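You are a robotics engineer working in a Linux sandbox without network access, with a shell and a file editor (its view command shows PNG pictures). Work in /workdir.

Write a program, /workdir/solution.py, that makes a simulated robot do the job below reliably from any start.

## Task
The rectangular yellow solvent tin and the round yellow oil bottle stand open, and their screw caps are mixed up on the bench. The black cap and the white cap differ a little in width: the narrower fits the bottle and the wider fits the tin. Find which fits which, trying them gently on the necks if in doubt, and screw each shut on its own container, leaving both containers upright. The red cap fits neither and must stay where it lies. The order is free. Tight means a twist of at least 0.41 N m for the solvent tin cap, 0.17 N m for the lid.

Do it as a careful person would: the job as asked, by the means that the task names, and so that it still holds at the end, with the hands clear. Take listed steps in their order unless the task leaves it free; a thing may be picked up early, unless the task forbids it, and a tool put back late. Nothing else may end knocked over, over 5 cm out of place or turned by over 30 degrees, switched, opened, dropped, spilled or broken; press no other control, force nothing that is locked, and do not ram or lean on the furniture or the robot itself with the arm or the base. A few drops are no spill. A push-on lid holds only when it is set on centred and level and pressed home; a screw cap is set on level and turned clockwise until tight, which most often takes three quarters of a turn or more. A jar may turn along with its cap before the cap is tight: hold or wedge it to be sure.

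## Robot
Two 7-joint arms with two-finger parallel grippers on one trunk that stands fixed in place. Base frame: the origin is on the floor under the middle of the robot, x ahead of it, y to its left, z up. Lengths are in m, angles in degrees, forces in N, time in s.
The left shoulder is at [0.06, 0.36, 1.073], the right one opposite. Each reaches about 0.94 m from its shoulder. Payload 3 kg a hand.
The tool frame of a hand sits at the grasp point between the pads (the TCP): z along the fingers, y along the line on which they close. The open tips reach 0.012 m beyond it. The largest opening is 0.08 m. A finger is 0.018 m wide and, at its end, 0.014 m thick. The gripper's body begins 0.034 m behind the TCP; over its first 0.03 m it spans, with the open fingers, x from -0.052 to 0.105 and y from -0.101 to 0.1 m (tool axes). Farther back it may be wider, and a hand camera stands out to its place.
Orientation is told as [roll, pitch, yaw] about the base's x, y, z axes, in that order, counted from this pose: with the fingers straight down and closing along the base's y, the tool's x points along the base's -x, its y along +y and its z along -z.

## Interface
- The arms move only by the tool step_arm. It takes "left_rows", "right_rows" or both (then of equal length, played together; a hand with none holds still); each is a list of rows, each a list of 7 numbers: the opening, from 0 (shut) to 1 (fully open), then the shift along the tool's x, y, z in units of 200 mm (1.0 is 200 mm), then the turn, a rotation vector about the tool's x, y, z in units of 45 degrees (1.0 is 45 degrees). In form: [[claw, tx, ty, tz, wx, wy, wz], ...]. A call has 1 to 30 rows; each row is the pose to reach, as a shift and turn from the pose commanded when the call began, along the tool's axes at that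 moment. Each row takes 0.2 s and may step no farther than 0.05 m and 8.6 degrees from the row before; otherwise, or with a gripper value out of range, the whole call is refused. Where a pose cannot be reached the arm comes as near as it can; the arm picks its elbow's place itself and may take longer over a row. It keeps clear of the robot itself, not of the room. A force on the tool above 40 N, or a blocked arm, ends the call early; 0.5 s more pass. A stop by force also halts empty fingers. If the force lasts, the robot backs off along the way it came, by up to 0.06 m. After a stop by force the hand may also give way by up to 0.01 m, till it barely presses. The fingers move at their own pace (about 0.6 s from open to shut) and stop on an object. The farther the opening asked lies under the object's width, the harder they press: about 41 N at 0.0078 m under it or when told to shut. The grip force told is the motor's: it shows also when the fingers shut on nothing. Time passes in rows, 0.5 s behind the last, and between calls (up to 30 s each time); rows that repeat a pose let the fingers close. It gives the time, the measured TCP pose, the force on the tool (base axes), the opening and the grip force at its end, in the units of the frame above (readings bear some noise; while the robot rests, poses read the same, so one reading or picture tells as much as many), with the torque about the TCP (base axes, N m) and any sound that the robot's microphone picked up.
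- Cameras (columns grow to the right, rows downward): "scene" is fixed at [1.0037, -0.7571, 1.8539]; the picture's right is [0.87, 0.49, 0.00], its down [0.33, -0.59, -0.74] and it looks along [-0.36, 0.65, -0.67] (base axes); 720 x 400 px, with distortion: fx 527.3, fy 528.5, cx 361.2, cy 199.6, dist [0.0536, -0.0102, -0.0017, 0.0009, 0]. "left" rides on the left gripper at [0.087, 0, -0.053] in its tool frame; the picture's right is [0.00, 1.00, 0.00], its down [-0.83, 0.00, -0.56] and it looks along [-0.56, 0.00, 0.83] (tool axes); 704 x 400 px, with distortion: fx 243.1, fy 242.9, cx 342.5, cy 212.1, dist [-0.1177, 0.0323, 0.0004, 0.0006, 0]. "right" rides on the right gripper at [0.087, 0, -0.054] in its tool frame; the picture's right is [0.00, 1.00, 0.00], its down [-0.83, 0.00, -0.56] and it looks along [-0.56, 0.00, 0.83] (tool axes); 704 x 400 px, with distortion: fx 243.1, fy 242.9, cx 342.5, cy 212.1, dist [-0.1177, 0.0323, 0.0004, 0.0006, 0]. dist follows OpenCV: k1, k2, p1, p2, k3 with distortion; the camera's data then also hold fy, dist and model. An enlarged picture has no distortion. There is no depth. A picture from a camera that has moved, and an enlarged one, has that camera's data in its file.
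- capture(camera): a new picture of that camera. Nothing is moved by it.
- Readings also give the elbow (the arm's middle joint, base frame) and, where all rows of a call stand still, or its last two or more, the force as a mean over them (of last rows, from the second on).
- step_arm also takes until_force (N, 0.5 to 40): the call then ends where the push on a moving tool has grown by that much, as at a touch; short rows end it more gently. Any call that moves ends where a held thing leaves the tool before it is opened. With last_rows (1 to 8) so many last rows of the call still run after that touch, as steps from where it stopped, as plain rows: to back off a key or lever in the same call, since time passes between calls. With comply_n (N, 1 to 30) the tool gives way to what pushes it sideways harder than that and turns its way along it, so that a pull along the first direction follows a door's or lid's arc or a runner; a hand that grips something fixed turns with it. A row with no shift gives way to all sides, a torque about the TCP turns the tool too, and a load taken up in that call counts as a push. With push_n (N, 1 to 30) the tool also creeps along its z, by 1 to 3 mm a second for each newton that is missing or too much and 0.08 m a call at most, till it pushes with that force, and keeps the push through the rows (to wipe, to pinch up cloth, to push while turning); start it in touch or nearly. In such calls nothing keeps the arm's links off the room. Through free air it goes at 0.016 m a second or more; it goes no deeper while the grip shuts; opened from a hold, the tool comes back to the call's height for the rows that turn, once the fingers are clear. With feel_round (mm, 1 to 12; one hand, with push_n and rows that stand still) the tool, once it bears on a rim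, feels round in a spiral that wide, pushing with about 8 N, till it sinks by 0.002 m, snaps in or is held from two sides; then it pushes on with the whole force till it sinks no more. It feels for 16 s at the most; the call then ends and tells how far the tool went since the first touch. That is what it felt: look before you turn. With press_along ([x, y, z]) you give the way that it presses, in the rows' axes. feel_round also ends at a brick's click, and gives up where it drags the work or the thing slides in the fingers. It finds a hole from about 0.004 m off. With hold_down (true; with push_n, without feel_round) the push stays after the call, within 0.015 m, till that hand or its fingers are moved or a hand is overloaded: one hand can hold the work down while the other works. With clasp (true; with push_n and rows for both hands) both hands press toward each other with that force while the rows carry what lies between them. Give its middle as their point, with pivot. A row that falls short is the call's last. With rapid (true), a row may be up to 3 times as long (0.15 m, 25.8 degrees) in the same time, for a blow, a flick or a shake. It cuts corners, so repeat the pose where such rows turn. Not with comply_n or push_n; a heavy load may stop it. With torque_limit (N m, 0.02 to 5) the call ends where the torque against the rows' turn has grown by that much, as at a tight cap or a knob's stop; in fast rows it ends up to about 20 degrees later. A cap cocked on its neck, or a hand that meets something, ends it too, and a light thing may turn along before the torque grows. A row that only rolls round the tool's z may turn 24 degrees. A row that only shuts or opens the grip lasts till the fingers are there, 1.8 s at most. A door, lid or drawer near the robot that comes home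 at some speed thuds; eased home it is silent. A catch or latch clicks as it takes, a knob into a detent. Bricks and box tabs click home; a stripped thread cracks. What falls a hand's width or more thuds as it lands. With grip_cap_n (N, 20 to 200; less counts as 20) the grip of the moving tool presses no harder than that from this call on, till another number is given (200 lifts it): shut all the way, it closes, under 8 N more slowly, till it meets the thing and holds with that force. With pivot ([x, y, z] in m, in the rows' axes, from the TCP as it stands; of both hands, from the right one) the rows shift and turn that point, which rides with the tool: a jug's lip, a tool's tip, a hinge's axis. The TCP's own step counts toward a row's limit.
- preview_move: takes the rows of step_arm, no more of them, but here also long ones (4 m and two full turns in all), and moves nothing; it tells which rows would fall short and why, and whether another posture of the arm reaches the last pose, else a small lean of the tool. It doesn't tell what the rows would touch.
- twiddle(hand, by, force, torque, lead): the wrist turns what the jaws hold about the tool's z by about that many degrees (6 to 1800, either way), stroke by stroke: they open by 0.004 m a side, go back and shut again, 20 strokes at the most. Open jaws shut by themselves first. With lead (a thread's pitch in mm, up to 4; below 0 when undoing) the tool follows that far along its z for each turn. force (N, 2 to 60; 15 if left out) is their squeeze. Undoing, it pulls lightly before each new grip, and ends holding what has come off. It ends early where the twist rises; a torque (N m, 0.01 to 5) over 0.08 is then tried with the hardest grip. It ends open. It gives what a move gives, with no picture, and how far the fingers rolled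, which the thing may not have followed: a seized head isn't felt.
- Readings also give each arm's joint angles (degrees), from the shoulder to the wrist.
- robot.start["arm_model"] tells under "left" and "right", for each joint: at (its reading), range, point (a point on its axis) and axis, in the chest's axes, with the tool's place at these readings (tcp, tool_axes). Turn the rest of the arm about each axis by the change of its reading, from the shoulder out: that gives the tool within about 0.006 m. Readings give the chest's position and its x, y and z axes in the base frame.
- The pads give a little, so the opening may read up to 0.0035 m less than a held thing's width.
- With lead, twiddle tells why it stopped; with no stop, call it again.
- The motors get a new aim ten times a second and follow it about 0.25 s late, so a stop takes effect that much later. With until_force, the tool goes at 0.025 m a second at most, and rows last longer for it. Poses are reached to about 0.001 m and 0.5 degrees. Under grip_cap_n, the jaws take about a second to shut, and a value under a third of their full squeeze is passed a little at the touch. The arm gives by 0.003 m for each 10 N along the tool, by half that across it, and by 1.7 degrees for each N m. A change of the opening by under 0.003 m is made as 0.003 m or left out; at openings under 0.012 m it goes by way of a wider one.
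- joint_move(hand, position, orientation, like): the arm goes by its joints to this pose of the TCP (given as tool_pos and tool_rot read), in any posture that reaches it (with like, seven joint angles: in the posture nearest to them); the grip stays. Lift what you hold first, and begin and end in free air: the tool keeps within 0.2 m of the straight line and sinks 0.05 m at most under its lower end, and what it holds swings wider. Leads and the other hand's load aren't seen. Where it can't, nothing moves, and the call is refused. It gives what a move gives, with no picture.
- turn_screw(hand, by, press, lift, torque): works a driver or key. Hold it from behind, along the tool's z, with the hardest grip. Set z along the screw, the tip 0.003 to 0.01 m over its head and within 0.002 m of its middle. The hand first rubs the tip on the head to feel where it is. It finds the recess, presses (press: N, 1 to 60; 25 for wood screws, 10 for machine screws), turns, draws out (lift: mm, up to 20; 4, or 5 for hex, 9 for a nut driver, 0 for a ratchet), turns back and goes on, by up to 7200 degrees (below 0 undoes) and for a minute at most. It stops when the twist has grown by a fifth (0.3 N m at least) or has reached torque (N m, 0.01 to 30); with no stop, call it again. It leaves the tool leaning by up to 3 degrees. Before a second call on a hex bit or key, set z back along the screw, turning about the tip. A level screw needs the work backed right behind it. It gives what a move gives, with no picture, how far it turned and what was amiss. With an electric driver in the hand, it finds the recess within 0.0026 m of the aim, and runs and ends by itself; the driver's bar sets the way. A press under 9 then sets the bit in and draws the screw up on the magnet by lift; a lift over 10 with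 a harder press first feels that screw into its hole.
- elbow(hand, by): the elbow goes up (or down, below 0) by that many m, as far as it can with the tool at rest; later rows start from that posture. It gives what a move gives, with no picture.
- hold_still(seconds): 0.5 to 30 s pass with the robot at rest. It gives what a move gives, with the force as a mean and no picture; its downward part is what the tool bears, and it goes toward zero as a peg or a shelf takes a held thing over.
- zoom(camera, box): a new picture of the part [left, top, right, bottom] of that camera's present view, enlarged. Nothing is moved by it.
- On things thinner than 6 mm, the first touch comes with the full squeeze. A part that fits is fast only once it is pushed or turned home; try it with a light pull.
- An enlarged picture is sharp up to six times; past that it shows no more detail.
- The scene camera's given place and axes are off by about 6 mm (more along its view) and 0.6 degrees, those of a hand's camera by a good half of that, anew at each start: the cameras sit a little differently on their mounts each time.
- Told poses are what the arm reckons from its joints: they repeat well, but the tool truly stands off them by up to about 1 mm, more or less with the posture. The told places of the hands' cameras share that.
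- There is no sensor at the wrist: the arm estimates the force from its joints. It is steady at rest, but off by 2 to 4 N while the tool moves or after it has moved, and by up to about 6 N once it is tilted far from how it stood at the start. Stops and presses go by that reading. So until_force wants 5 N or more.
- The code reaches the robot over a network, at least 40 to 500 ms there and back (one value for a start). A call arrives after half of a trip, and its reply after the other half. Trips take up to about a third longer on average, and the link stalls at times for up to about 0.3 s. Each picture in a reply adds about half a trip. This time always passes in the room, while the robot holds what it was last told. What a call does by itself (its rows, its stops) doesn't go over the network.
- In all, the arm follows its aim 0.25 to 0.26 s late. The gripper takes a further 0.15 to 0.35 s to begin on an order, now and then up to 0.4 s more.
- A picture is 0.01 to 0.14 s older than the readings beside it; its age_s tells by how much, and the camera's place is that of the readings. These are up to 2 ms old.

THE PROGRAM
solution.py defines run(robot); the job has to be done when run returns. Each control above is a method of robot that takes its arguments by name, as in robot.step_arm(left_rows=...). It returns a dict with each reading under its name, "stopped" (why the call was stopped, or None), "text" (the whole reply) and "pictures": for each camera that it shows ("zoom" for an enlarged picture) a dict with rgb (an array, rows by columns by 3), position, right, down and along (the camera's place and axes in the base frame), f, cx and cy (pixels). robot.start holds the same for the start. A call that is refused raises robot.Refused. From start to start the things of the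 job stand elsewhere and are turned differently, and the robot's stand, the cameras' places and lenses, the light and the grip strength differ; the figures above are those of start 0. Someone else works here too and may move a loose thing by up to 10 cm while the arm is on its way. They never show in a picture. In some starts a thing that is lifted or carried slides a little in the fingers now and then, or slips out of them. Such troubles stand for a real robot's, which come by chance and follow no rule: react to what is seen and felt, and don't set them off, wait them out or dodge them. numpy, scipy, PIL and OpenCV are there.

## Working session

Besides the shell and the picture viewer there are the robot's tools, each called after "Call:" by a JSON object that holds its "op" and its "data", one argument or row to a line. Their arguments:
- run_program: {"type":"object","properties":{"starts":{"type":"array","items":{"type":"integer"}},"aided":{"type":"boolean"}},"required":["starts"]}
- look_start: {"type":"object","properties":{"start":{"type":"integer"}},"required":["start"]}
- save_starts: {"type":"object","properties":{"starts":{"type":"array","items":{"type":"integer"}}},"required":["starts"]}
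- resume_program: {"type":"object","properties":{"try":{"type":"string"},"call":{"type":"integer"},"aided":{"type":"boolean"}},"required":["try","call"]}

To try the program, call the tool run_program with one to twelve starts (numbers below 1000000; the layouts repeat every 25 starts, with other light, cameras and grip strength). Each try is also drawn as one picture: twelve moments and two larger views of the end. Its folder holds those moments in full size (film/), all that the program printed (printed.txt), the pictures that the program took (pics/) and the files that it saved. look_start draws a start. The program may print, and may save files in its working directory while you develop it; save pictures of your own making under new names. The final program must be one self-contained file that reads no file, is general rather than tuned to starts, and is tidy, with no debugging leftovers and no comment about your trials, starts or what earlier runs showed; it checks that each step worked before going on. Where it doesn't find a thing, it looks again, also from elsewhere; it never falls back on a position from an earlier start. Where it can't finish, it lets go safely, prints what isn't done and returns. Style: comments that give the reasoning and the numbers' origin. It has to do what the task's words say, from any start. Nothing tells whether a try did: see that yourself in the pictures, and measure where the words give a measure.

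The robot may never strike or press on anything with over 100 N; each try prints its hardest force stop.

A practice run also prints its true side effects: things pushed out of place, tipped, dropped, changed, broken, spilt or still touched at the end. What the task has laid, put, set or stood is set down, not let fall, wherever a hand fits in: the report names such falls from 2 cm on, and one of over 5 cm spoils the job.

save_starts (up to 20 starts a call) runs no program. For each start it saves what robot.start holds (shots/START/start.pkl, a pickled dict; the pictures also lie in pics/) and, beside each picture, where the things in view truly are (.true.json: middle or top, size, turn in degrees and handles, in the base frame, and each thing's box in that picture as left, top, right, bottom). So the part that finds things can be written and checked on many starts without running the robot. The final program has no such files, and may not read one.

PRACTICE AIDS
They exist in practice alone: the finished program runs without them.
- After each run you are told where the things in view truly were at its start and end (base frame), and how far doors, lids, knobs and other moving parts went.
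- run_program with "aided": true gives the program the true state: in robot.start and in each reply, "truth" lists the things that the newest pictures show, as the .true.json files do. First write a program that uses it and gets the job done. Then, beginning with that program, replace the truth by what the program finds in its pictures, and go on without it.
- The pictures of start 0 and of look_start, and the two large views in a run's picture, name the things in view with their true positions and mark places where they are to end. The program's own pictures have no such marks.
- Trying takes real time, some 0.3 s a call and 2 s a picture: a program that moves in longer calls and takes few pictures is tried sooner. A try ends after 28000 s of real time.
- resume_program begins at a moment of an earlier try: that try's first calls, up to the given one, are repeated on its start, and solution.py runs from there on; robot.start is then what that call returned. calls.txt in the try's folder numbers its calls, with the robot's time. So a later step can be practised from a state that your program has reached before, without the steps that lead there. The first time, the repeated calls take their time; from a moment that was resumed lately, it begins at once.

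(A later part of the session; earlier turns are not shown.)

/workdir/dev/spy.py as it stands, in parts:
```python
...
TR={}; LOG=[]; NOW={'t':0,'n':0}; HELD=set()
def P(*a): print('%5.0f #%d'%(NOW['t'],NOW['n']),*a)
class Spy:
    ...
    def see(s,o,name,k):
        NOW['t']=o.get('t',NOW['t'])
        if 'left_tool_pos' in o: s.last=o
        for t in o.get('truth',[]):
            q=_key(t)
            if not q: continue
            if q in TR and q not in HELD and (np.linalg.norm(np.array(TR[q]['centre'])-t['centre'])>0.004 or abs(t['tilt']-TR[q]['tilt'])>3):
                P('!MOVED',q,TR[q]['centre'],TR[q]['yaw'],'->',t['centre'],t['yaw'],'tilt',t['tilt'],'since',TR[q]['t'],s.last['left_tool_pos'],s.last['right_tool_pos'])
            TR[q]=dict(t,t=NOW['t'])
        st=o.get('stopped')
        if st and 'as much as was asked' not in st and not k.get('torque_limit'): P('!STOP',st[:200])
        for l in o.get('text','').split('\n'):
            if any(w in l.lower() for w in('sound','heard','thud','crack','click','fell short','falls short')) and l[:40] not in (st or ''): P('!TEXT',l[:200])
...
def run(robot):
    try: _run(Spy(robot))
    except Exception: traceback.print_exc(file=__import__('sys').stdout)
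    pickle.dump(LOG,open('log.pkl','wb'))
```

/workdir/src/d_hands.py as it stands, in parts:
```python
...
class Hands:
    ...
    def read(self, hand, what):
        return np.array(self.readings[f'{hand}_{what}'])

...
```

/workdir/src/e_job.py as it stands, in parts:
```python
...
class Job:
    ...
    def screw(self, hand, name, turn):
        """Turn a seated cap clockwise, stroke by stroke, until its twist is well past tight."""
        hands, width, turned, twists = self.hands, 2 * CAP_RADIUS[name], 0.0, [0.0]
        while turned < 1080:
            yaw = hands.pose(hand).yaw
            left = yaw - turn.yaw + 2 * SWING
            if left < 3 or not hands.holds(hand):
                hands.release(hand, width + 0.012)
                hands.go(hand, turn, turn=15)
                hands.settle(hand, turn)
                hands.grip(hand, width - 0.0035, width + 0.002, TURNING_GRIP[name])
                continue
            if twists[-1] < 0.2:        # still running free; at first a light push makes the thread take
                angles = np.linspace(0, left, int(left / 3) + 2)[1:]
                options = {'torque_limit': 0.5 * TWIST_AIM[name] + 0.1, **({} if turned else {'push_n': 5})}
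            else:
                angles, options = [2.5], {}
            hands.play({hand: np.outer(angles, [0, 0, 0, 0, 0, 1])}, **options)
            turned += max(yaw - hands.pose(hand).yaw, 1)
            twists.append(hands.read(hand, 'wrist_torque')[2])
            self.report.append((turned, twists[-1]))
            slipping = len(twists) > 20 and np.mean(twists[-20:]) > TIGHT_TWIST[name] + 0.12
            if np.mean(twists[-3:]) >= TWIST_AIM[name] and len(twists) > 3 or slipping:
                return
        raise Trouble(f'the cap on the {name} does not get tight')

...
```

Call:
{"op": "run_program", "data": {
  "starts": [0,1,2,3,4,6,7,8],
  "aided": true
}}

```text
start 0: the program ran to its end; ended at 925 s after 495 calls; force stops 0; side effects: none; picture: runs/014_start0/film.png
truly, at the start (base frame, m): yellow solvent tin middle [0.745, 0.043, 0.951], turned 165.0 degrees; lemon oil bottle middle [0.737, -0.18, 0.934], turned -175.0 degrees; small glass jar middle [0.71, -0.35, 0.895], turned -90.0 degrees; lid middle [0.67, 0.137, 0.871], turned -90.0 degrees; solvent tin cap middle [0.7, -0.063, 0.867], turned -90.0 degrees; spare pickup middle [0.735, -0.45, 0.868], turned -98.0 degrees; lid middle [0.7, 0.357, 0.868], turned -90.0 degrees
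truly, at the end (base frame, m): yellow solvent tin middle [0.745, 0.043, 0.951], turned 165.0 degrees; lemon oil bottle middle [0.64, -0.089, 0.934], turned 89.0 degrees; small glass jar middle [0.71, -0.35, 0.895], turned -90.0 degrees; spare pickup middle [0.735, -0.45, 0.868], turned -98.0 degrees; lid middle [0.64, -0.089, 1.003], turned -171.0 degrees
934] 90.0 tilt 0 since 718.1 [0.6793, 0.0438, 1.1498] [0.6401, -0.105, 0.9527]
  721 #399 !MOVED bottle [0.645, -0.113, 0.934] 90.0 -> [0.639, -0.112, 0.934] 90.0 tilt 0 since 719.2 [0.6793, 0.0438, 1.1498] [0.6401, -0.105, 0.9529]
  721 #399    grip right 0.0594 [  -0.7   21.7   13.9  120.8   96.    54.  -139.9] [ 25.2 -34.3 133.7]
  744 #411 !MOVED bottle [0.641, -0.112, 0.934] 88.0 -> [0.636, -0.111, 0.935] 88.0 tilt 4 since 739.2 [0.648, -0.0971, 1.0164] [0.6368, -0.105, 0.9535]
  748 #412 !MOVED bottle [0.636, -0.111, 0.935] 88.0 -> [0.642, -0.111, 0.936] 87.0 tilt 6 since 744.3 [0.6496, -0.0961, 1.0158] [0.6428, -0.1054, 0.9546]
Starting over: row 1 steps farther than a row can; nothing moved
  756 #415 !MOVED bottle [0.642, -0.11, 0.936] 87.0 -> [0.644, -0.103, 0.934] 87.0 tilt 0 since 753.9 [0.4787, 0.4491, 1.2004] [0.6428, -0.1052, 0.9546]
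  774 #425 survey tin:0.3,-0.3,1° bot:-2.3,-2.0 whi:0.7,0.7 red:-1.2,-2.0
  774 #425 PLAN 0s [l bot 75 c0.0]
  774 #425 CLOSE [l bot 75 c0.0]
  782 #428    look bottle -5.9,17.1 0.51
  798 #433 !MOVED bottle [0.644, -0.099, 0.934] 90.0 -> [0.635, -0.097, 0.934] 90.0 tilt 0 since 796.5 [0.6775, 0.0593, 1.1501] [0.6363, -0.0899, 0.9525]
  798 #433    grip right 0.0594 [  -0.2   21.8   15.4  120.7   97.1   52.2 -140.1] [ 25.1 -33.9 133.7]
  820 #443 !MOVED bottle [0.637, -0.097, 0.934] 90.0 -> [0.631, -0.096, 0.935] 90.0 tilt 3 since 814.6 [0.6439, -0.0816, 1.0166] [0.6319, -0.0901, 0.9533]
  824 #444 !MOVED bottle [0.631, -0.096, 0.935] 90.0 -> [0.637, -0.096, 0.936] 89.0 tilt 5 since 820.3 [0.6447, -0.0804, 1.016] [0.6382, -0.091, 0.954]
Starting over: row 1 steps farther than a row can; nothing moved
  832 #447 !MOVED bottle [0.637, -0.096, 0.936] 89.0 -> [0.64, -0.089, 0.934] 89.0 tilt 0 since 829.8 [0.4825, 0.4502, 1.2024] [0.6381, -0.0902, 0.953]
  850 #457 survey tin:0.3,-0.3,1° bot:-4.3,-3.9 whi:0.7,0.7 red:-1.2,-2.0
  850 #457 PLAN 0s [l bot 75 c0.0]
  850 #457 CLOSE [l bot 75 c0.0]
Starting over: the bottle is not where it was
  879 #470 survey tin:0.3,-0.3,1° bot:-1.5,-3.8 whi:0.7,0.7 red:-1.2,-2.0
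  879 #470 PLAN 0s [l bot 75 c0.0]
  879 #470 CLOSE [l bot 75 c0.0]
Starting over: the bottle is not where it was
  907 #483 survey tin:0.3,-0.3,1° bot:-1.9,-3.4 whi:0.7,0.7 red:-1.2,-2.0
  907 #483 PLAN 0s [l bot 75 c0.0]
  907 #483 CLOSE [l bot 75 c0.0]
Starting over: the bottle is not where it was
Not done: the tin is not screwed shut; the bottle is not screwed shut; the bottle is not back in its place

start 1: the program ran to its end; ended at 1128 s after 677 calls; force stops 0; side effects: lemon oil was pushed out of place; picture: runs/014_start1/film.png
truly, at the start (base frame, m): yellow solvent tin middle [0.655, 0.149, 0.951], turned -113.0 degrees; lemon oil bottle middle [0.809, -0.229, 0.934], turned 131.0 degrees; solvent tin cap middle [0.7, -0.16, 0.867], turned -90.0 degrees; small glass jar middle [0.71, -0.4, 0.895], turned -90.0 degrees; lid middle [0.67, 0.04, 0.871], turned -90.0 degrees; lid middle [0.7, 0.26, 0.868], turned -90.0 degrees
truly, at the end (base frame, m): yellow solvent tin middle [0.655, 0.149, 0.951], turned -113.0 degrees; lemon oil bottle middle [0.621, 0.043, 0.934], turned -12.0 degrees; small glass jar middle [0.71, -0.4, 0.895], turned -90.0 degrees; spare pickup middle [0.735, -0.5, 0.868], turned -98.0 degrees
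truly, parts that move: soldering station switch turns from -14 (shut) to 14 (open) degrees: -14 at the start, -14 to -14 on the way, -14 at the end
, 0.934] 35.0 tilt 0 since 745.1 [0.4782, 0.4501, 1.1996] [0.6379, 0.0198, 0.9529]
  773 #465 survey tin:0.2,-0.5,0° bot:-10.0,14.5 whi:0.4,-0.6 red:-2.2,-2.0
  773 #465 PLAN 0s [l bot 75 c0.2]
  773 #465 CLOSE [l bot 75 c0.2]
  781 #468    look bottle 0.2,21.1 0.70
  795 #471 !MOVED bottle [0.628, 0.021, 0.934] 35.0 -> [0.631, 0.031, 0.934] 32.0 tilt 0 since 785.8 [0.6666, 0.1856, 1.15] [0.6274, 0.0378, 0.9524]
  797 #472 !MOVED bottle [0.631, 0.031, 0.934] 32.0 -> [0.626, 0.032, 0.935] 31.0 tilt 2 since 795.1 [0.6667, 0.1856, 1.15] [0.6275, 0.0378, 0.9527]
  797 #472    grip right 0.0596 [   5.7   28.5   25.1  111.9  104.9   38.6 -141.7] [ 27.2 -30.4 131.5]
Starting over: row 1 steps farther than a row can; nothing moved
  857 #509 survey tin:0.2,-0.5,0° bot:-10.1,11.9 whi:0.4,-0.6 red:0.3,-3.3
  857 #509 PLAN 0s [l bot 75 c0.5]
  857 #509 CLOSE [l bot 75 c0.5]
  864 #512    look bottle -0.4,18.5 0.66
  877 #515 !MOVED bottle [0.628, 0.033, 0.934] 24.0 -> [0.629, 0.037, 0.934] 25.0 tilt 0 since 868.1 [0.6659, 0.1972, 1.1495] [0.6262, 0.0485, 0.9627]
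  878 #516 !MOVED bottle [0.629, 0.037, 0.934] 25.0 -> [0.63, 0.041, 0.934] 27.0 tilt 0 since 877.1 [0.6659, 0.1972, 1.1496] [0.6263, 0.0478, 0.9526]
  880 #517 !MOVED bottle [0.63, 0.041, 0.934] 27.0 -> [0.625, 0.042, 0.934] 29.0 tilt 0 since 878.0 [0.6659, 0.1973, 1.1495] [0.6265, 0.0477, 0.9526]
  880 #517    grip right 0.0596 [   6.1   29.4   25.7  110.9  105.1   38.1 -141.8] [ 27.5 -30.1 131.2]
Starting over: row 1 steps farther than a row can; nothing moved
  957 #569 survey tin:0.2,-0.5,0° bot:-10.7,13.8 whi:0.4,-0.6 red:1.5,-7.0
  957 #569 PLAN 0s [l bot 75 c0.5]
  957 #569 CLOSE [l bot 75 c0.5]
  964 #572    look bottle -2.9,12.9 0.55
  979 #576 !MOVED bottle [0.629, 0.044, 0.934] 17.0 -> [0.623, 0.045, 0.934] 17.0 tilt 0 since 977.1 [0.6634, 0.1986, 1.1486] [0.6248, 0.0498, 0.9525]
  979 #576    grip right 0.0612 [   6.1   29.3   26.2  111.   106.2   37.  -142.5] [ 27.4 -30.  131.2]
Starting over: row 2 steps farther than a row can; nothing moved
 1053 #625 survey tin:0.2,-0.5,0° bot:-8.8,13.9 whi:0.4,-0.6 red:0.8,-4.5
 1053 #625 PLAN 0s [l bot 75 c0.5]
 1053 #625 CLOSE [l bot 75 c0.5]
 1059 #628    look bottle -1.9,8.3 0.52
 1075 #633    grip right 0.0606 [   5.8   28.7   26.1  111.8  105.6   37.8 -142.4] [ 27.2 -30.2 131.4]
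Starting over: row 1 steps farther than a row can; nothing moved
Not done: the tin is not screwed shut; the bottle is not screwed shut; the bottle is not back in its place

start 2: the program ran to its end; ended at 1115 s after 566 calls; force stops 0; side effects: none; picture: runs/014_start2/film.png
truly, at the start (base frame, m): yellow solvent tin middle [0.71, 0.245, 0.951], turned -123.0 degrees; lemon oil bottle middle [0.814, -0.085, 0.934], turned -81.0 degrees; lid middle [0.7, 0.371, 0.868], turned -90.0 degrees; solvent tin cap middle [0.7, -0.049, 0.867], turned -90.0 degrees; lid middle [0.67, 0.151, 0.871], turned -90.0 degrees; small glass jar middle [0.71, -0.4, 0.895], turned -90.0 degrees
truly, at the end (base frame, m): yellow solvent tin middle [0.728, 0.223, 0.951], turned -117.0 degrees; lemon oil bottle middle [0.791, -0.103, 0.934], turned -89.0 degrees; solvent tin cap middle [0.741, 0.248, 1.041], turned -57.0 degrees; small glass jar middle [0.71, -0.4, 0.895], turned -90.0 degrees; spare pickup middle [0.735, -0.5, 0.868], turned -98.0 degrees
truly, parts that move: tilt disc screw turns from 0 (shut) to 360 (open) degrees: 0 at the start, 0 to 0 on the way, 0 at the end; tilt disc screw turns from 0 (shut) to 360 (open) degrees: 0 at the start, 0 to 0 on the way, 0 at the end; tilt disc screw turns from 0 (shut) to 360 (open) degrees: 0 at the start, 0 to 0 on the way, 0 at the end; kitchen scale tare button slides from 0 (shut) to 2 (open) mm: -0 at the start, -0 to -0 on the way, -0 at the end
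 moved
  832 #410 survey tin:2.0,-0.5,1° bot:2.4,-2.6 red:-1.7,-4.3
  832 #410 PLAN 1s Ltin>(0.75,0.20,+18) [l tin 75 c0.0]
  832 #410 SHIFT Ltin>(0.75,0.20,+18)
  835 #412    look tin 2.0,1.2,0° 0.92
  848 #419    grip left 0.0611 [16.8 26.3 -7.3 89.5  3.9 64.6 64.7] [ 26.7  30.8 132. ]
  848 #419   took tin 0.0611 28.0
  849 #420 !MOVED white [0.744, 0.252, 1.042] -64.0 -> [0.744, 0.251, 1.056] -64.0 tilt 1 since 847.5 [0.7302, 0.2314, 1.0356] [0.4798, -0.4499, 1.2001]
  852 #421 !MOVED white [0.744, 0.251, 1.056] -64.0 -> [0.757, 0.223, 1.056] -45.0 tilt 0 since 849.2 [0.7503, 0.1997, 1.0358] [0.4797, -0.4499, 1.2002]
  855 #422 !MOVED white [0.757, 0.223, 1.056] -45.0 -> [0.756, 0.224, 1.042] -44.0 tilt 1 since 851.5 [0.7502, 0.2004, 1.0218] [0.4798, -0.4499, 1.2001]
  856 #423    touch +4.8 [-1.8  0.3 -1.3]
  861 #427    look tin 1.2,2.8,1° 0.91
  865 #428 CLOSE [l tin 75 c0.0]
  872 #431    look tin -1.7,-1.8,0° 0.91
  890 #435    grip right 0.0611 [  15.6   53.2   28.9   72.4   77.2   26.3 -115.1] [ 33.5 -24.2 120.4]
Starting over: row 1 steps farther than a row can; nothing moved
  983 #493 survey tin:3.2,1.3,1° bot:2.2,-2.7 red:-1.2,-3.5
  983 #493 PLAN 1s Ltin>(0.73,0.23,+21) [l tin 75 c0.2]
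  983 #493 SHIFT Ltin>(0.73,0.23,+21)
  986 #495    look tin 3.2,1.3,0° 0.90
  998 #501    grip left 0.0611 [15.5 31.  -3.5 81.8  1.9 67.4 64.8] [ 28.6  30.2 130.1]
  998 #501   took tin 0.0611 27.8
 1000 #502 !MOVED white [0.764, 0.223, 1.042] -67.0 -> [0.764, 0.222, 1.055] -67.0 tilt 1 since 998.5 [0.7493, 0.2029, 1.0348] [0.4811, -0.4488, 1.1997]
 1003 #503 !MOVED white [0.764, 0.222, 1.055] -67.0 -> [0.737, 0.248, 1.056] -45.0 tilt 0 since 1000.1 [0.7304, 0.2247, 1.036] [0.481, -0.4488, 1.1997]
 1006 #504 !MOVED white [0.737, 0.248, 1.056] -45.0 -> [0.736, 0.248, 1.042] -44.0 tilt 0 since 1002.8 [0.73, 0.2248, 1.0217] [0.4811, -0.4488, 1.1997]
 1007 #505    touch +4.6 [-1.6  1.2 -2.7]
 1012 #509    look tin 1.0,1.7,1° 0.93
 1016 #510 CLOSE [l tin 75 c0.2]
 1023 #513    look tin -1.5,-2.0,1° 0.94
 1040 #517    grip right 0.0611 [  17.1   53.9   30.5   72.1   77.6   24.5 -116.4] [ 33.2 -23.3 120.2]
 1082 #547   screwed 2:-0.23 4:-0.24 5:-0.06 7:-0.11 9:-0.09 12:-0.45 14:0.00 15:-0.35 17:-0.13 19:0.12 20:-0.06 22:-0.01 23:0.11 24:-0.10 26:-0.13 28:-0.12 29:-0.21 31:0.08 33:0.02 35:0.09 36:0.28 37:0.78 39:0.77 42:0.75
 1115 #561 survey tin:3.5,1.5,0° bot:2.2,-2.7 red:-1.2,-3.5
 1115 #561 PLAN 0s []
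Both containers are shut tight and in their places.

start 3: the program ran to its end; ended at 1250 s after 652 calls; force stops 0; side effects: lemon oil was pushed out of place; picture: runs/014_start3/film.png
truly, at the start (base frame, m): yellow solvent tin middle [0.784, 0.063, 0.951], turned -106.0 degrees; lemon oil bottle middle [0.622, -0.193, 0.934], turned 43.0 degrees; lid middle [0.7, 0.121, 0.868], turned -90.0 degrees; small glass jar middle [0.71, -0.45, 0.895], turned -90.0 degrees; solvent tin cap middle [0.7, -0.299, 0.867], turned -90.0 degrees; lid middle [0.67, -0.099, 0.871], turned -90.0 degrees; spare pickup middle [0.736, -0.549, 0.868], turned -98.0 degrees
truly, at the end (base frame, m): yellow solvent tin middle [0.779, 0.047, 0.951], turned -117.0 degrees; lemon oil bottle middle [0.706, -0.053, 0.934], turned 24.0 degrees; small glass jar middle [0.71, -0.45, 0.895], turned -90.0 degrees; spare pickup middle [0.736, -0.549, 0.868], turned -98.0 degrees
 880 #458 !MOVED white [0.636, 0.032, 1.057] 93.0 -> [0.792, 0.071, 1.057] 93.0 tilt 0 since 876.0 [0.4811, 0.4512, 1.2013] [0.7805, 0.0501, 1.0421]
  883 #459 !MOVED white [0.792, 0.071, 1.057] 93.0 -> [0.792, 0.072, 1.042] 93.0 tilt 0 since 880.1 [0.4812, 0.4513, 1.2012] [0.7805, 0.0506, 1.0268]
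  885 #460    touch +3.6 [ 2.2  0.5 -2.1]
  890 #464    look tin 1.8,3.0,0° 0.86
  894 #465 SHIFT Rbot>(0.70,-0.05)
  896 #468    sight r bottle ('-1.6,-0.8', 'r10.70') 0.98 1.00
  910 #475   took bottle 0.0238 29.5
  923 #480    touch +4.2 [ 1.6  0.7 -1.4]
  928 #485    sight r bottle ('-1.9,-1.2', 'r10.70') 0.99 1.00
  933 #486 CLOSE [l bot 90 c0.5]
  942 #490    sight l bottle ('-0.7,-1.6', 'r10.69') 0.99 1.00
  949 #493    sight l bottle ('-1.1,-1.1', 'r10.70') 0.98 1.00
  952 #495    sight l bottle ('-0.9,-0.9', 'r10.67') 0.98 1.00
  955 #497    sight l bottle ('-0.7,-0.8', 'r10.66') 0.97 0.93
  955 #497   calib left bottle [ 4.2 -0.3  1.2] res 0.04 -0.8,-1.1
  962 #501    sight l bottle ('-0.6,-1.3', 'r10.67') 0.97 0.99
  975 #504    grip right 0.0598 [   1.3   36.8   14.3   97.6   77.1   61.3 -129.1] [ 31.3 -33.4 127.8]
  977 #507    sight l black ('-0.0,-1.6', 'r14.69') 0.96 1.00
  988 #510    sight l black ('-0.5,0.0', 'r14.56') 0.75 0.72
  997 #516   took black 0.0288 28.9
 1004 #520    sight l bottle ('-0.6,-0.9', 'r10.66') 0.98 0.94
 1009 #523    touch +2.9 [0.2 0.7 3. ]
 1009 #523   seated [ 0.  0. 15.] 0.96 z 1.0129 (array([-0.6,  0.8,  7.2]), 0)
Starting over: row 1 steps farther than a row can; nothing moved
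 1159 #605 survey tin:-2.7,-0.8,0° bot:-10.3,20.1 red:-3.5,-1.5
 1159 #605 PLAN 1s Rbot>(0.64,-0.17)H [r bot -60 c0.3]
 1159 #605 SHIFT Rbot>(0.64,-0.17)H
 1164 #607    look bottle -19.7,3.5 0.60
Starting over: the right hand shut to 0 mm, not on what it was meant to take
 1198 #624 survey tin:-2.7,-0.8,0° bot:-9.8,19.7 red:-3.6,-2.1
 1198 #624 PLAN 1s Rbot>(0.64,-0.17)H [r bot -60 c0.3]
 1198 #624 SHIFT Rbot>(0.64,-0.17)H
Starting over: the bottle is not where it was
 1218 #634 survey tin:-2.7,-0.8,0° bot:-9.6,20.2 red:-4.5,-3.0
 1218 #634 PLAN 1s Rbot>(0.64,-0.17)H [r bot -60 c0.4]
 1218 #634 SHIFT Rbot>(0.64,-0.17)H
Starting over: the bottle is not where it was
 1240 #644 survey tin:-2.3,-1.2,0° bot:-10.3,19.9 red:-4.7,-3.6
 1240 #644 PLAN 1s Rbot>(0.64,-0.17)H [r bot -60 c0.4]
 1240 #644 SHIFT Rbot>(0.64,-0.17)H
Starting over: the bottle is not where it was
Not done: the bottle is not screwed shut; the bottle is not back in its place

start 4: the program ran to its end; ended at 645 s after 266 calls; force stops 0; side effects: none; picture: runs/014_start4/film.png
truly, at the start (base frame, m): yellow solvent tin middle [0.81, 0.087, 0.951], turned -88.0 degrees; lemon oil bottle middle [0.753, -0.023, 0.934], turned -100.0 degrees; solvent tin cap middle [0.7, -0.171, 0.867], turned -90.0 degrees; lid middle [0.7, 0.249, 0.868], turned -90.0 degrees; small glass jar middle [0.71, -0.4, 0.895], turned -90.0 degrees; lid middle [0.67, 0.029, 0.871], turned -90.0 degrees
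truly, at the end (base frame, m): yellow solvent tin middle [0.81, 0.087, 0.951], turned -88.0 degrees; lemon oil bottle middle [0.732, 0.0, 0.934], turned -98.0 degrees; small glass jar middle [0.71, -0.4, 0.895], turned -90.0 degrees; spare pickup middle [0.735, -0.5, 0.868], turned -98.0 degrees
0.67') 0.97 0.99
  273 #131    grip right 0.0609 [   4.5   39.    19.8   95.1   89.7   42.8 -129.8] [ 31.6 -31.2 127. ]
  277 #134    sight l black ('0.6,0.9', 'r14.74') 0.94 1.00
  287 #137    sight l black ('-0.3,0.2', 'r14.58') 0.72 0.74
  294 #141   took black 0.0289 30.5
  302 #145    sight l bottle ('0.4,0.6', 'r10.72') 0.97 0.85
  312 #152    touch +3.6 [-0.3  1.8  3.4]
  312 #152   seated [ 0.  0. 15.] 0.86 z 1.0136 (array([-0.8,  0.4,  6.4]), 0)
  384 #188   screwed 60:0.35 62:0.43 65:0.27 67:0.11 120:0.24 123:0.22 126:0.11 180:0.28 182:0.17 241:0.20 243:0.30 246:0.45 248:0.30 250:0.15 258:0.23 259:0.50 262:0.44
  415 #202 survey tin:-0.3,0.3,-1° bot:-0.6,0.6 whi:1.1,-1.0 red:-0.3,0.4
  415 #202 PLAN 20s Rbot>(0.79,-0.15)p20 Rwhi>(0.63,0.15)p20H LtinN>(0.75,0.10,-16)p20 [l tin 75 c0.0]
  415 #202 SHIFT Rbot>(0.79,-0.15)p20
Starting over: the bottle is not where it was
  456 #212 survey tin:-0.3,0.3,-1° bot:-0.6,0.6 whi:1.1,-1.0 red:-0.3,0.4
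  456 #212 PLAN 13s Rbot>(0.79,-0.15)p20 Rwhi>(0.63,0.15)p20H LtinN>(0.75,0.10,-16)p20 [l tin 75 c0.0]
  456 #212 SHIFT Rbot>(0.79,-0.15)p20
Starting over: the bottle is not where it was
  491 #222 survey tin:-0.3,0.3,-1° bot:-0.6,0.6 whi:1.1,-1.0 red:-0.3,0.1
  491 #222 PLAN 14s Rbot>(0.79,-0.15)p20 Rwhi>(0.63,0.15)p20H LtinN>(0.75,0.10,-16)p20 [l tin 75 c0.0]
  491 #222 SHIFT Rbot>(0.79,-0.15)p20
Starting over: the bottle is not where it was
  525 #232 survey tin:-0.3,0.3,-1° bot:-0.6,0.6 whi:1.1,-1.0 red:-0.4,-0.8
  525 #232 PLAN 13s Rbot>(0.79,-0.15)p20 Rwhi>(0.63,0.15)p20H LtinN>(0.75,0.10,-16)p20 [l tin 75 c0.0]
  525 #232 SHIFT Rbot>(0.79,-0.15)p20
Starting over: the bottle is not where it was
  559 #242 survey tin:-0.3,0.3,-1° bot:-0.6,0.6 whi:1.1,-1.0 red:-0.3,0.4
  559 #242 PLAN 13s Rbot>(0.79,-0.15)p20 Rwhi>(0.63,0.15)p20H LtinN>(0.75,0.10,-16)p20 [l tin 75 c0.0]
  559 #242 SHIFT Rbot>(0.79,-0.15)p20
Starting over: the bottle is not where it was
  593 #252 survey tin:-0.3,0.3,-1° bot:-0.6,0.6 whi:1.1,-1.0 red:0.0,0.1
  593 #252 PLAN 9s Rbot>(0.79,-0.15)p20 Rwhi>(0.63,0.15)p20H LtinN>(0.75,0.10,-16)p20 [l tin 75 c0.0]
  593 #252 SHIFT Rbot>(0.79,-0.15)p20
Starting over: the bottle is not where it was
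  622 #262 survey tin:-0.3,0.3,-1° bot:-0.6,0.6 whi:1.1,-1.0 red:-0.8,1.4
  622 #262 PLAN 14s Rbot>(0.79,-0.15)p20 Rwhi>(0.63,0.15)p20H LtinN>(0.75,0.10,-16)p20 [l tin 75 c0.0]
  622 #262 SHIFT Rbot>(0.79,-0.15)p20
Starting over: the bottle is not where it was
Not done: the tin is not screwed shut

start 6: the program ran to its end; ended at 1396 s after 864 calls; force stops 0; side effects: water bottle/cap was pushed out of place; solvent tin was pushed out of place; picture: runs/014_start6/film.png
truly, at the start (base frame, m): yellow solvent tin middle [0.719, 0.023, 0.951], turned 15.0 degrees; lemon oil bottle middle [0.76, -0.253, 0.934], turned -178.0 degrees; lid middle [0.65, 0.214, 0.868], turned -90.0 degrees; lid middle [0.62, -0.006, 0.871], turned -90.0 degrees; small glass jar middle [0.66, -0.35, 0.895], turned -90.0 degrees; solvent tin cap middle [0.65, -0.206, 0.867], turned -90.0 degrees; spare pickup middle [0.685, -0.45, 0.868], turned -98.0 degrees
truly, at the end (base frame, m): yellow solvent tin middle [0.615, -0.005, 0.951], turned -123.0 degrees; lemon oil bottle middle [0.76, -0.253, 0.934], turned -178.0 degrees; small glass jar middle [0.66, -0.35, 0.895], turned -90.0 degrees; spare pickup middle [0.685, -0.45, 0.868], turned -98.0 degrees; spare pickup middle [0.745, -0.541, 0.868], turned -78.0 degrees; lid middle [0.65, 0.214, 0.868], turned -90.0 degrees
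look tin -1.5,-1.0,-1° 0.94
 1167 #714    grip right 0.0612 [   3.    18.9   27.3  121.1  134.1   31.  -156.8] [ 23.  -31.3 134.8]
 1245 #771 !MOVED tin [0.622, 0.015, 0.952] -140.0 -> [0.617, 0.013, 0.954] -139.0 tilt 3 since 1240.8 [0.6546, 0.0457, 1.054] [0.5892, -0.0108, 0.9746]
 1245 #771 !MOVED white [0.643, 0.032, 1.042] 114.0 -> [0.635, 0.029, 1.045] 115.0 tilt 3 since 1240.8 [0.6546, 0.0457, 1.054] [0.5892, -0.0108, 0.9746]
 1248 #773 !MOVED white [0.635, 0.029, 1.045] 115.0 -> [0.636, 0.025, 1.046] 115.0 tilt 3 since 1246.8 [0.6486, 0.0448, 1.0535] [0.5898, -0.0126, 0.9747]
 1252 #776 !MOVED tin [0.618, 0.011, 0.954] -140.0 -> [0.62, 0.007, 0.954] -143.0 tilt 2 since 1250.0 [0.6481, 0.0445, 1.052] [0.5913, -0.0159, 0.9748]
 1252 #776 !MOVED white [0.637, 0.025, 1.046] 114.0 -> [0.642, 0.019, 1.044] 111.0 tilt 2 since 1250.0 [0.6481, 0.0445, 1.052] [0.5913, -0.0159, 0.9748]
Starting over: the left hand shut to 0 mm, not on what it was meant to take
 1255 #777 !MOVED tin [0.62, 0.007, 0.954] -143.0 -> [0.617, 0.013, 0.953] -140.0 tilt 1 since 1252.0 [0.6479, 0.0469, 1.0514] [0.589, -0.0103, 0.9745]
 1255 #777 !MOVED white [0.642, 0.019, 1.044] 111.0 -> [0.637, 0.029, 1.043] 114.0 tilt 1 since 1252.0 [0.6479, 0.0469, 1.0514] [0.589, -0.0103, 0.9745]
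 1280 #790 survey tin:0.8,1.0,1° bot:0.1,0.5 bla:-0.4,2.0 red:-0.4,7.0
 1280 #790 PLAN 1s Rtin>(0.62,-0.00,+35) [l tin 75 c0.0]
 1280 #790 SHIFT Rtin>(0.62,-0.00,+35)
 1285 #792    look tin 3.3,2.2,0° 0.92
 1294 #796    grip right 0.0612 [ 11.3  27.2  27.3  91.6 -13.8  64.5   2.9] [ 25.8 -28.2 132.1]
 1294 #796   took tin 0.0612 36.5
 1296 #797 !MOVED white [0.639, 0.031, 1.042] 114.0 -> [0.639, 0.031, 1.056] 114.0 tilt 1 since 1294.0 [0.4811, 0.4494, 1.201] [0.6211, 0.0163, 1.0361]
 1298 #798 !MOVED white [0.639, 0.031, 1.056] 114.0 -> [0.626, 0.022, 1.056] 149.0 tilt 0 since 1295.6 [0.4811, 0.4494, 1.201] [0.6201, -0.0002, 1.0359]
 1301 #799 !MOVED white [0.626, 0.022, 1.056] 149.0 -> [0.626, 0.022, 1.042] 150.0 tilt 0 since 1298.3 [0.4809, 0.4494, 1.2011] [0.6205, 0.0, 1.0213]
 1302 #800    touch +4.3 [-1.6 -1.8 -1.4]
 1307 #804    look tin 1.0,3.5,1° 0.91
 1310 #805 CLOSE [l tin 75 c0.0]
 1318 #808    look tin -0.5,-1.0,1° 0.95
 1334 #812    grip right 0.0612 [   1.1   18.4   20.6  122.7  100.5   47.7 -139.8] [ 23.3 -32.7 134.8]
Starting over: row 1 steps farther than a row can; nothing moved
Not done: the tin is not screwed shut; the bottle is not screwed shut; the tin is not back in its place

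start 7: the program ran to its end; ended at 852 s after 467 calls; force stops 0; side effects: solvent tin was pushed out of place; picture: runs/014_start7/film.png
truly, at the start (base frame, m): yellow solvent tin middle [0.768, 0.428, 0.951], turned -16.0 degrees; lemon oil bottle middle [0.718, -0.048, 0.934], turned 115.0 degrees; solvent tin cap middle [0.75, -0.13, 0.867], turned -90.0 degrees; lid middle [0.72, 0.07, 0.871], turned -90.0 degrees
truly, at the end (base frame, m): yellow solvent tin middle [0.688, 0.228, 0.951], turned -107.0 degrees; lemon oil bottle middle [0.791, 0.0, 0.934], turned 115.0 degrees; solvent tin cap middle [0.696, 0.254, 1.041], turned -36.0 degrees; small glass jar middle [0.76, -0.4, 0.895], turned -90.0 degrees
truly, parts that move: kitchen scale tare button slides from 0 (shut) to 2 (open) mm: -0 at the start, -0 to -0 on the way, -0 at the end
.35
  284 #144    sight l black None 0.41 0.33
Starting over: the black is not where it was
  310 #158 survey tin:-0.5,-0.8,-1° bot:-0.3,1.9 whi:-0.3,-0.0 bla:-0.2,1.7 red:-1.5,-2.0
  310 #158 PLAN 71s Rbot>(0.79,-0.00)p20 Lwhi>(0.67,0.40)p-35H Ltin>(0.69,0.23,-73)p20 [l tin 90 c0.3]
  310 #158 SHIFT Rbot>(0.79,-0.00)p20
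  343 #161    sight r bottle ('-0.5,0.5', 'r10.67') 0.97 1.00
  354 #168   took bottle 0.0232 38.7
  362 #172    touch +5.0 [ 0.6 -0.2 -1.4]
  366 #177    sight r bottle ('-0.2,-0.1', 'r10.69') 0.97 1.00
  371 #178 SHIFT Lwhi>(0.67,0.40)p-35H
  377 #181    sight l white ('-1.3,1.3', 'r16.47') 0.89 1.00
  391 #185   took white 0.0319 39.8
  409 #191    touch +15.1 [ 0.5 -0.1 -0.3]
  415 #196    sight l white ('-1.0,0.9', 'r16.49') 0.89 0.97
  420 #197 SHIFT Ltin>(0.69,0.23,-73)p20
  423 #200    sight l tin ('-0.2,-0.9,-1°', 'r11.59') 1.00 1.00
  423 #200    look tin 3.3,-1.7,-1° 0.90
  432 #205    grip left 0.0613 [ 55.7  61.6 -70.3  71.3  65.9  64.9 -27.7] [ 28.8  16.3 119.9]
  432 #205   took tin 0.0613 38.5
  442 #209    touch +3.8 [-1.8 -1.4 -3.4]
  447 #214    sight l tin ('-0.2,-0.2,0°', 'r11.63') 0.93 0.99
  447 #214    look tin 0.0,-1.3,0° 0.93
  451 #215 CLOSE [l tin 90 c0.3]
  458 #219    sight l tin ('-0.1,-0.2,0°', 'r11.63') 0.95 1.00
  458 #219    look tin 0.0,-1.3,0° 0.92
  463 #222    sight l tin ('0.7,0.7,0°', 'r11.67') 1.00 1.00
  466 #224    sight l tin ('0.6,0.1,0°', 'r11.61') 1.00 1.00
  469 #226    sight l tin ('0.2,-0.1,0°', 'r11.60') 0.94 0.90
  469 #226   calib left tin [-0.4 -0.2  1.5] res 0.07 0.2,0.4,0°
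  475 #229    sight l tin ('0.4,1.3,0°', 'r11.52') 0.98 0.96
  487 #231    grip right 0.061 [  17.1   52.6   26.5   73.2   70.7   40.5 -113.8] [ 33.2 -23.8 120.6]
  490 #234    sight l white ('-0.4,-0.4', 'r16.36') 0.86 0.97
  499 #237    sight l white ('-0.5,0.6', 'r16.28') 0.84 0.99
  507 #243   took white 0.0319 39.6
  512 #247    sight l tin ('-0.5,0.4,0°', 'r11.57') 1.00 1.00
  520 #253    touch +7.3 [-2.3 -0.3 -0.5]
  520 #253   seated [ 0.  0. 17.] 0.71 z 1.0543 (array([ 0.3, -0.2,  9.8]), 0)
Starting over: row 1 steps farther than a row can; nothing moved
Starting over: cannot find: black
Starting over: cannot find: black
Starting over: cannot find: black
Starting over: cannot find: black
Starting over: cannot find: black
Starting over: cannot find: black
Not done: the tin is not screwed shut; the bottle is not screwed shut; the tin is not back in its place; the bottle is not back in its place

start 8: the program ran to its end; ended at 454 s after 234 calls; force stops 0; side effects: none; picture: runs/014_start8/film.png
truly, at the start (base frame, m): yellow solvent tin middle [0.752, 0.467, 0.951], turned 19.0 degrees; lemon oil bottle middle [0.75, 0.111, 0.934], turned -3.0 degrees; lid middle [0.7, 0.351, 0.868], turned -90.0 degrees
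truly, at the end (base frame, m): yellow solvent tin middle [0.752, 0.467, 0.951], turned 19.0 degrees; lemon oil bottle middle [0.75, 0.111, 0.934], turned -3.0 degrees; small glass jar middle [0.71, -0.4, 0.895], turned -90.0 degrees; lid middle [0.7, 0.351, 0.868], turned -90.0 degrees; spare pickup middle [0.735, -0.5, 0.868], turned -98.0 degrees
truly, parts that move: kitchen scale tare button slides from 0 (shut) to 2 (open) mm: -0 at the start, -0 to -0 on the way, -0 at the end
0.1]
  250 #130    sight l bottle ('-0.6,-1.4', 'r10.68') 0.87 0.82
  257 #133    sight l bottle ('-0.2,-1.1', 'r10.64') 0.98 1.00
  260 #135    sight l bottle ('-0.1,-0.9', 'r10.67') 0.99 1.00
  263 #137    sight l bottle ('-0.4,-1.6', 'r10.71') 0.94 0.97
  263 #137   calib left bottle [ 0.3 -0.9 -2.4] res 0.27 -0.5,-1.2
Starting over: the left hand fell short
  289 #149 survey tin:0.1,-1.1,1° bot:-0.5,-1.2 whi:-0.8,-2.4 bla:0.4,-3.1 red:-1.2,-5.1
  289 #149 PLAN 0s [l bot 60 c0.1]
  289 #149 CLOSE [l bot 60 c0.1]
  298 #153    sight l bottle ('-1.0,-1.4', 'r10.69') 0.88 0.82
  304 #156    sight l bottle ('-0.5,-1.4', 'r10.62') 0.99 1.00
  307 #158    sight l bottle ('-0.2,-1.5', 'r10.73') 0.99 1.00
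  310 #160    sight l bottle ('-0.3,-0.9', 'r10.71') 0.94 0.96
  310 #160   calib left bottle [ 0.6 -1.1 -2.6] res 0.27 -0.2,-1.3
Starting over: the left hand fell short
  335 #172 survey tin:0.1,-1.1,1° bot:-0.2,-1.3 whi:-0.8,-2.4 bla:0.4,-3.1 red:-0.9,-5.1
  335 #172 PLAN 0s [l bot 60 c0.1]
  335 #172 CLOSE [l bot 60 c0.1]
  343 #176    sight l bottle ('-0.8,-1.4', 'r10.68') 0.88 0.82
  349 #179    sight l bottle ('-0.3,-1.5', 'r10.63') 0.98 1.00
  352 #181    sight l bottle ('-0.0,-1.3', 'r10.67') 0.99 1.00
  355 #183    sight l bottle ('-0.4,-1.2', 'r10.69') 0.95 0.94
  355 #183   calib left bottle [ 0.5 -1.2 -2.5] res 0.23 -0.2,-1.3
Starting over: the left hand fell short
  378 #195 survey tin:0.1,-1.1,1° bot:-0.2,-1.3 whi:-0.8,-2.4 bla:0.4,-3.1 red:-0.9,-5.1
  378 #195 PLAN 0s [l bot 60 c0.1]
  378 #195 CLOSE [l bot 60 c0.1]
  385 #199    sight l bottle ('-0.6,-1.5', 'r10.69') 0.88 0.81
  391 #202    sight l bottle ('0.0,-1.2', 'r10.65') 0.98 1.00
  394 #204    sight l bottle ('-0.0,-1.3', 'r10.67') 0.99 1.00
  397 #206    sight l bottle ('0.0,-1.4', 'r10.68') 0.95 0.97
  397 #206   calib left bottle [ 0.5 -1.2 -2.5] res 0.06 -0.0,-1.3
Starting over: the left hand fell short
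  421 #218 survey tin:0.1,-1.1,1° bot:-0.0,-1.3 whi:-0.8,-2.4 bla:0.4,-3.1 red:-1.5,-3.0
  421 #218 PLAN 0s [l bot 60 c0.1]
  421 #218 CLOSE [l bot 60 c0.1]
  429 #222    sight l bottle ('-0.8,-1.4', 'r10.68') 0.88 0.86
  436 #225    sight l bottle ('-0.1,-1.1', 'r10.65') 0.98 1.00
  439 #227    sight l bottle ('-0.1,-1.1', 'r10.67') 0.99 1.00
  441 #229    sight l bottle ('-0.0,-1.1', 'r10.67') 0.95 0.97
  441 #229   calib left bottle [ 0.5 -1.2 -2.4] res 0.03 -0.1,-1.2
Starting over: the left hand fell short
Not done: the tin is not screwed shut; the bottle is not screwed shut
```

```bash
cd /workdir; python3 - <<'EOF'
p='dev/spy.py'; s=open(p).read()
s=s.replace("def P(*a): print('%5.0f #%d'%(NOW['t'],NOW['n']),*a)","""_print=print; _F=open('spy.txt','w',buffering=1); _LAST=[]
def P(*a): _print('%5.0f #%d'%(NOW['t'],NOW['n']),*a,file=_F)
def print(*a): P('>>',*a); _LAST.append(' '.join(map(str,a))[:90])""")
s=s.replace("    except Exception: traceback.print_exc(file=__import__('sys').stdout)","    except Exception: P(traceback.format_exc()); _LAST.append('CRASH '+traceback.format_exc()[-60:])\n    _print(len(_LAST)-2,'troubles;',_LAST[-1])")
s=s.replace("if q in TR and q not in HELD and","if q in TR and q not in HELD and not(q in('white','black') and t['centre'][2]>0.99) and")
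open(p,'w').write(s)
EOF
sed -i 's/hands.go(hand, turn, turn=15)/hands.go(hand, turn)/' src/e_job.py
sed -n 1,400p runs/014_start7/printed.txt | cut -c1-200 | sed -n 12,48p; grep -n "red\b" runs/014_start6/printed.txt | grep MOVED | cut -c1-200 | head -5; grep -h "seated\|screwed" runs/014*/printed.txt | cut -c1-330
```

```text
the black cap is 29.6 mm wide and goes on the bottle, the white cap is 32.4 mm wide and goes on the tin
   57 #34 survey tin:0.4,-0.1,-1° bot:-0.2,-0.3 whi:-0.3,0.1 bla:-0.1,-0.3 red:-3.7,-0.0
   57 #34 PLAN 1s Rbot>(0.71,-0.03) [l bot 75 c0.0]
   57 #34 SHIFT Rbot>(0.71,-0.03)
   62 #37    sight r bottle ('-0.1,-0.0', 'r10.67') 0.96 1.00
   72 #42   took bottle 0.0235 38.6
   78 #46    touch +3.9 [ 1.7 -0.7  3.4]
   83 #51    sight r bottle ('-0.4,-0.3', 'r10.66') 0.98 1.00
   87 #52 CLOSE [l bot 75 c0.0]
   94 #56    sight l bottle ('-0.5,-0.1', 'r10.67') 0.98 0.99
  100 #59    sight l bottle ('-0.4,0.5', 'r10.69') 0.95 1.00
  103 #61    sight l bottle ('-0.3,0.5', 'r10.65') 0.98 1.00
  105 #63    sight l bottle ('0.0,-0.1', 'r10.65') 0.96 1.00
  105 #63   calib left bottle [-0.3 -0.2  2. ] res 0.15 -0.4,0.2
  110 #67    sight l bottle ('-0.3,0.9', 'r10.63') 0.97 0.99
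  123 #70    grip right 0.0605 [   2.8   34.2   18.8  102.2   92.4   45.  -133. ] [ 30.1 -32.1 129. ]
  128 #73    sight l black ('0.3,-0.2', 'r14.75') 0.92 1.00
  137 #76    sight l black ('-0.8,0.0', 'r14.64') 0.66 0.69
  143 #80   took black 0.0286 39.2
  147 #82 !STOP stopped in row 3 (left hand): the held thing left the tool; the commanded pose is now the measured one
  147 #82 !TEXT heard: thud
Starting over: the left hand was stopped: stopped in row 3 (left hand): the held thing left the tool; the commanded pose is now the measured one
  181 #101 survey tin:0.4,-0.1,-1° bot:-0.3,1.9 whi:-0.3,0.1 bla:0.6,1.3 red:-1.8,-2.5
  181 #101 PLAN 87s Ltin>(0.83,0.15,+0)p20 Rwhi>(0.67,-0.10)p20 Lbla>(0.79,0.35)p20 [l bot 90 c0.7]
  181 #101 SHIFT Ltin>(0.83,0.15,+0)p20
  214 #104    sight l tin ('0.5,-1.1,-1°', 'r11.62') 0.98 0.99
  214 #104    look tin 4.0,-2.0,-1° 0.87
  225 #111    grip left 0.0613 [ 31.4  29.6 -44.4  98.6  39.8  46.5 -47.6] [ 26.7  30.1 131.9]
  225 #111   took tin 0.0613 38.9
  237 #116    touch +3.3 [-0.8  0.3 -4. ]
  242 #121    sight l tin ('-0.5,-0.8,-1°', 'r11.58') 1.00 1.00
  242 #121    look tin 1.3,-1.3,-1° 0.89
  246 #122 SHIFT Rwhi>(0.67,-0.10)p20
  249 #125    sight r white ('-0.3,0.1', 'r16.32') 0.83 0.93
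  265 #130   took white 0.0319 38.5
  273 #134    touch +4.2 [ 0.2  0.9 -0.6]
  278 #139    sight r white ('-0.3,-0.0', 'r16.33') 0.86 0.93
98:  989 #621 !MOVED red [0.568, 0.034, 0.871] -70.0 -> [0.566, 0.038, 0.871] -68.0 tilt 0 since 986.4 [0.6581, 0.0451, 1.0568] [0.5896, -0.0081, 0.9756]
  169 #93   seated [ 0.   0.  15.8] 0.91 z 1.0138 (array([ 0.5, -0.2,  8.1]), 0)
Not done: the tin is not screwed shut; the bottle is not screwed shut; the bottle is not back in its place
  203 #111   seated [ 0.   0.  14.8] 0.91 z 1.0135 (array([ 0. , -0.3,  6.9]), 0)
Not done: the tin is not screwed shut; the bottle is not screwed shut; the bottle is not back in its place
  184 #94   seated [ 0.  0. 14.] 0.91 z 1.0135 (array([-1.1, -0.4,  6.6]), 0)
  269 #133   screwed 60:0.02 120:0.03 179:-0.07 225:-0.01 239:-0.01 271:0.19 274:0.00 277:-0.14 279:-0.13 281:0.07 282:-0.01 284:-0.03 286:-0.14 289:-0.17 291:-0.15 293:0.11 298:0.53 299:0.46
  522 #241   seated [ 0.   0.  14.4] 0.68 z 1.0524 (array([-0.6, -0.5,  8.2]), 0)
 1082 #547   screwed 2:-0.23 4:-0.24 5:-0.06 7:-0.11 9:-0.09 12:-0.45 14:0.00 15:-0.35 17:-0.13 19:0.12 20:-0.06 22:-0.01 23:0.11 24:-0.10 26:-0.13 28:-0.12 29:-0.21 31:0.08 33:0.02 35:0.09 36:0.28 37:0.78 39:0.77 42:0.75
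  189 #90   seated [ 0.   0.  14.6] 0.58 z 1.0530 (array([-0.3,  0.1,  8.4]), 0)
  810 #427   screwed 2:0.03 3:-0.07 6:0.00 8:-0.11 10:0.06 12:-0.14 14:-0.12 16:-0.12 19:-0.13 21:0.00 22:0.10 24:-0.06 26:0.07 27:0.01 29:-0.06 31:-0.06 34:-0.15 36:-0.25 39:-0.36 42:-0.01 44:0.21 45:0.67 47:0.85 50:0.93
 1009 #523   seated [ 0.  0. 15.] 0.96 z 1.0129 (array([-0.6,  0.8,  7.2]), 0)
Not done: the bottle is not screwed shut; the bottle is not back in its place
  312 #152   seated [ 0.  0. 15.] 0.86 z 1.0136 (array([-0.8,  0.4,  6.4]), 0)
  384 #188   screwed 60:0.35 62:0.43 65:0.27 67:0.11 120:0.24 123:0.22 126:0.11 180:0.28 182:0.17 241:0.20 243:0.30 246:0.45 248:0.30 250:0.15 258:0.23 259:0.50 262:0.44
Not done: the tin is not screwed shut
  186 #111   seated [ 0.   0.  13.2] 0.85 z 1.0524 (array([-1.9, -0.1,  7.2]), 0)
Not done: the tin is not screwed shut; the bottle is not screwed shut; the tin is not back in its place
  520 #253   seated [ 0.  0. 17.] 0.71 z 1.0543 (array([ 0.3, -0.2,  9.8]), 0)
Not done: the tin is not screwed shut; the bottle is not screwed shut; the tin is not back in its place; the bottle is not back in its place
Not done: the tin is not screwed shut; the bottle is not screwed shut
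```

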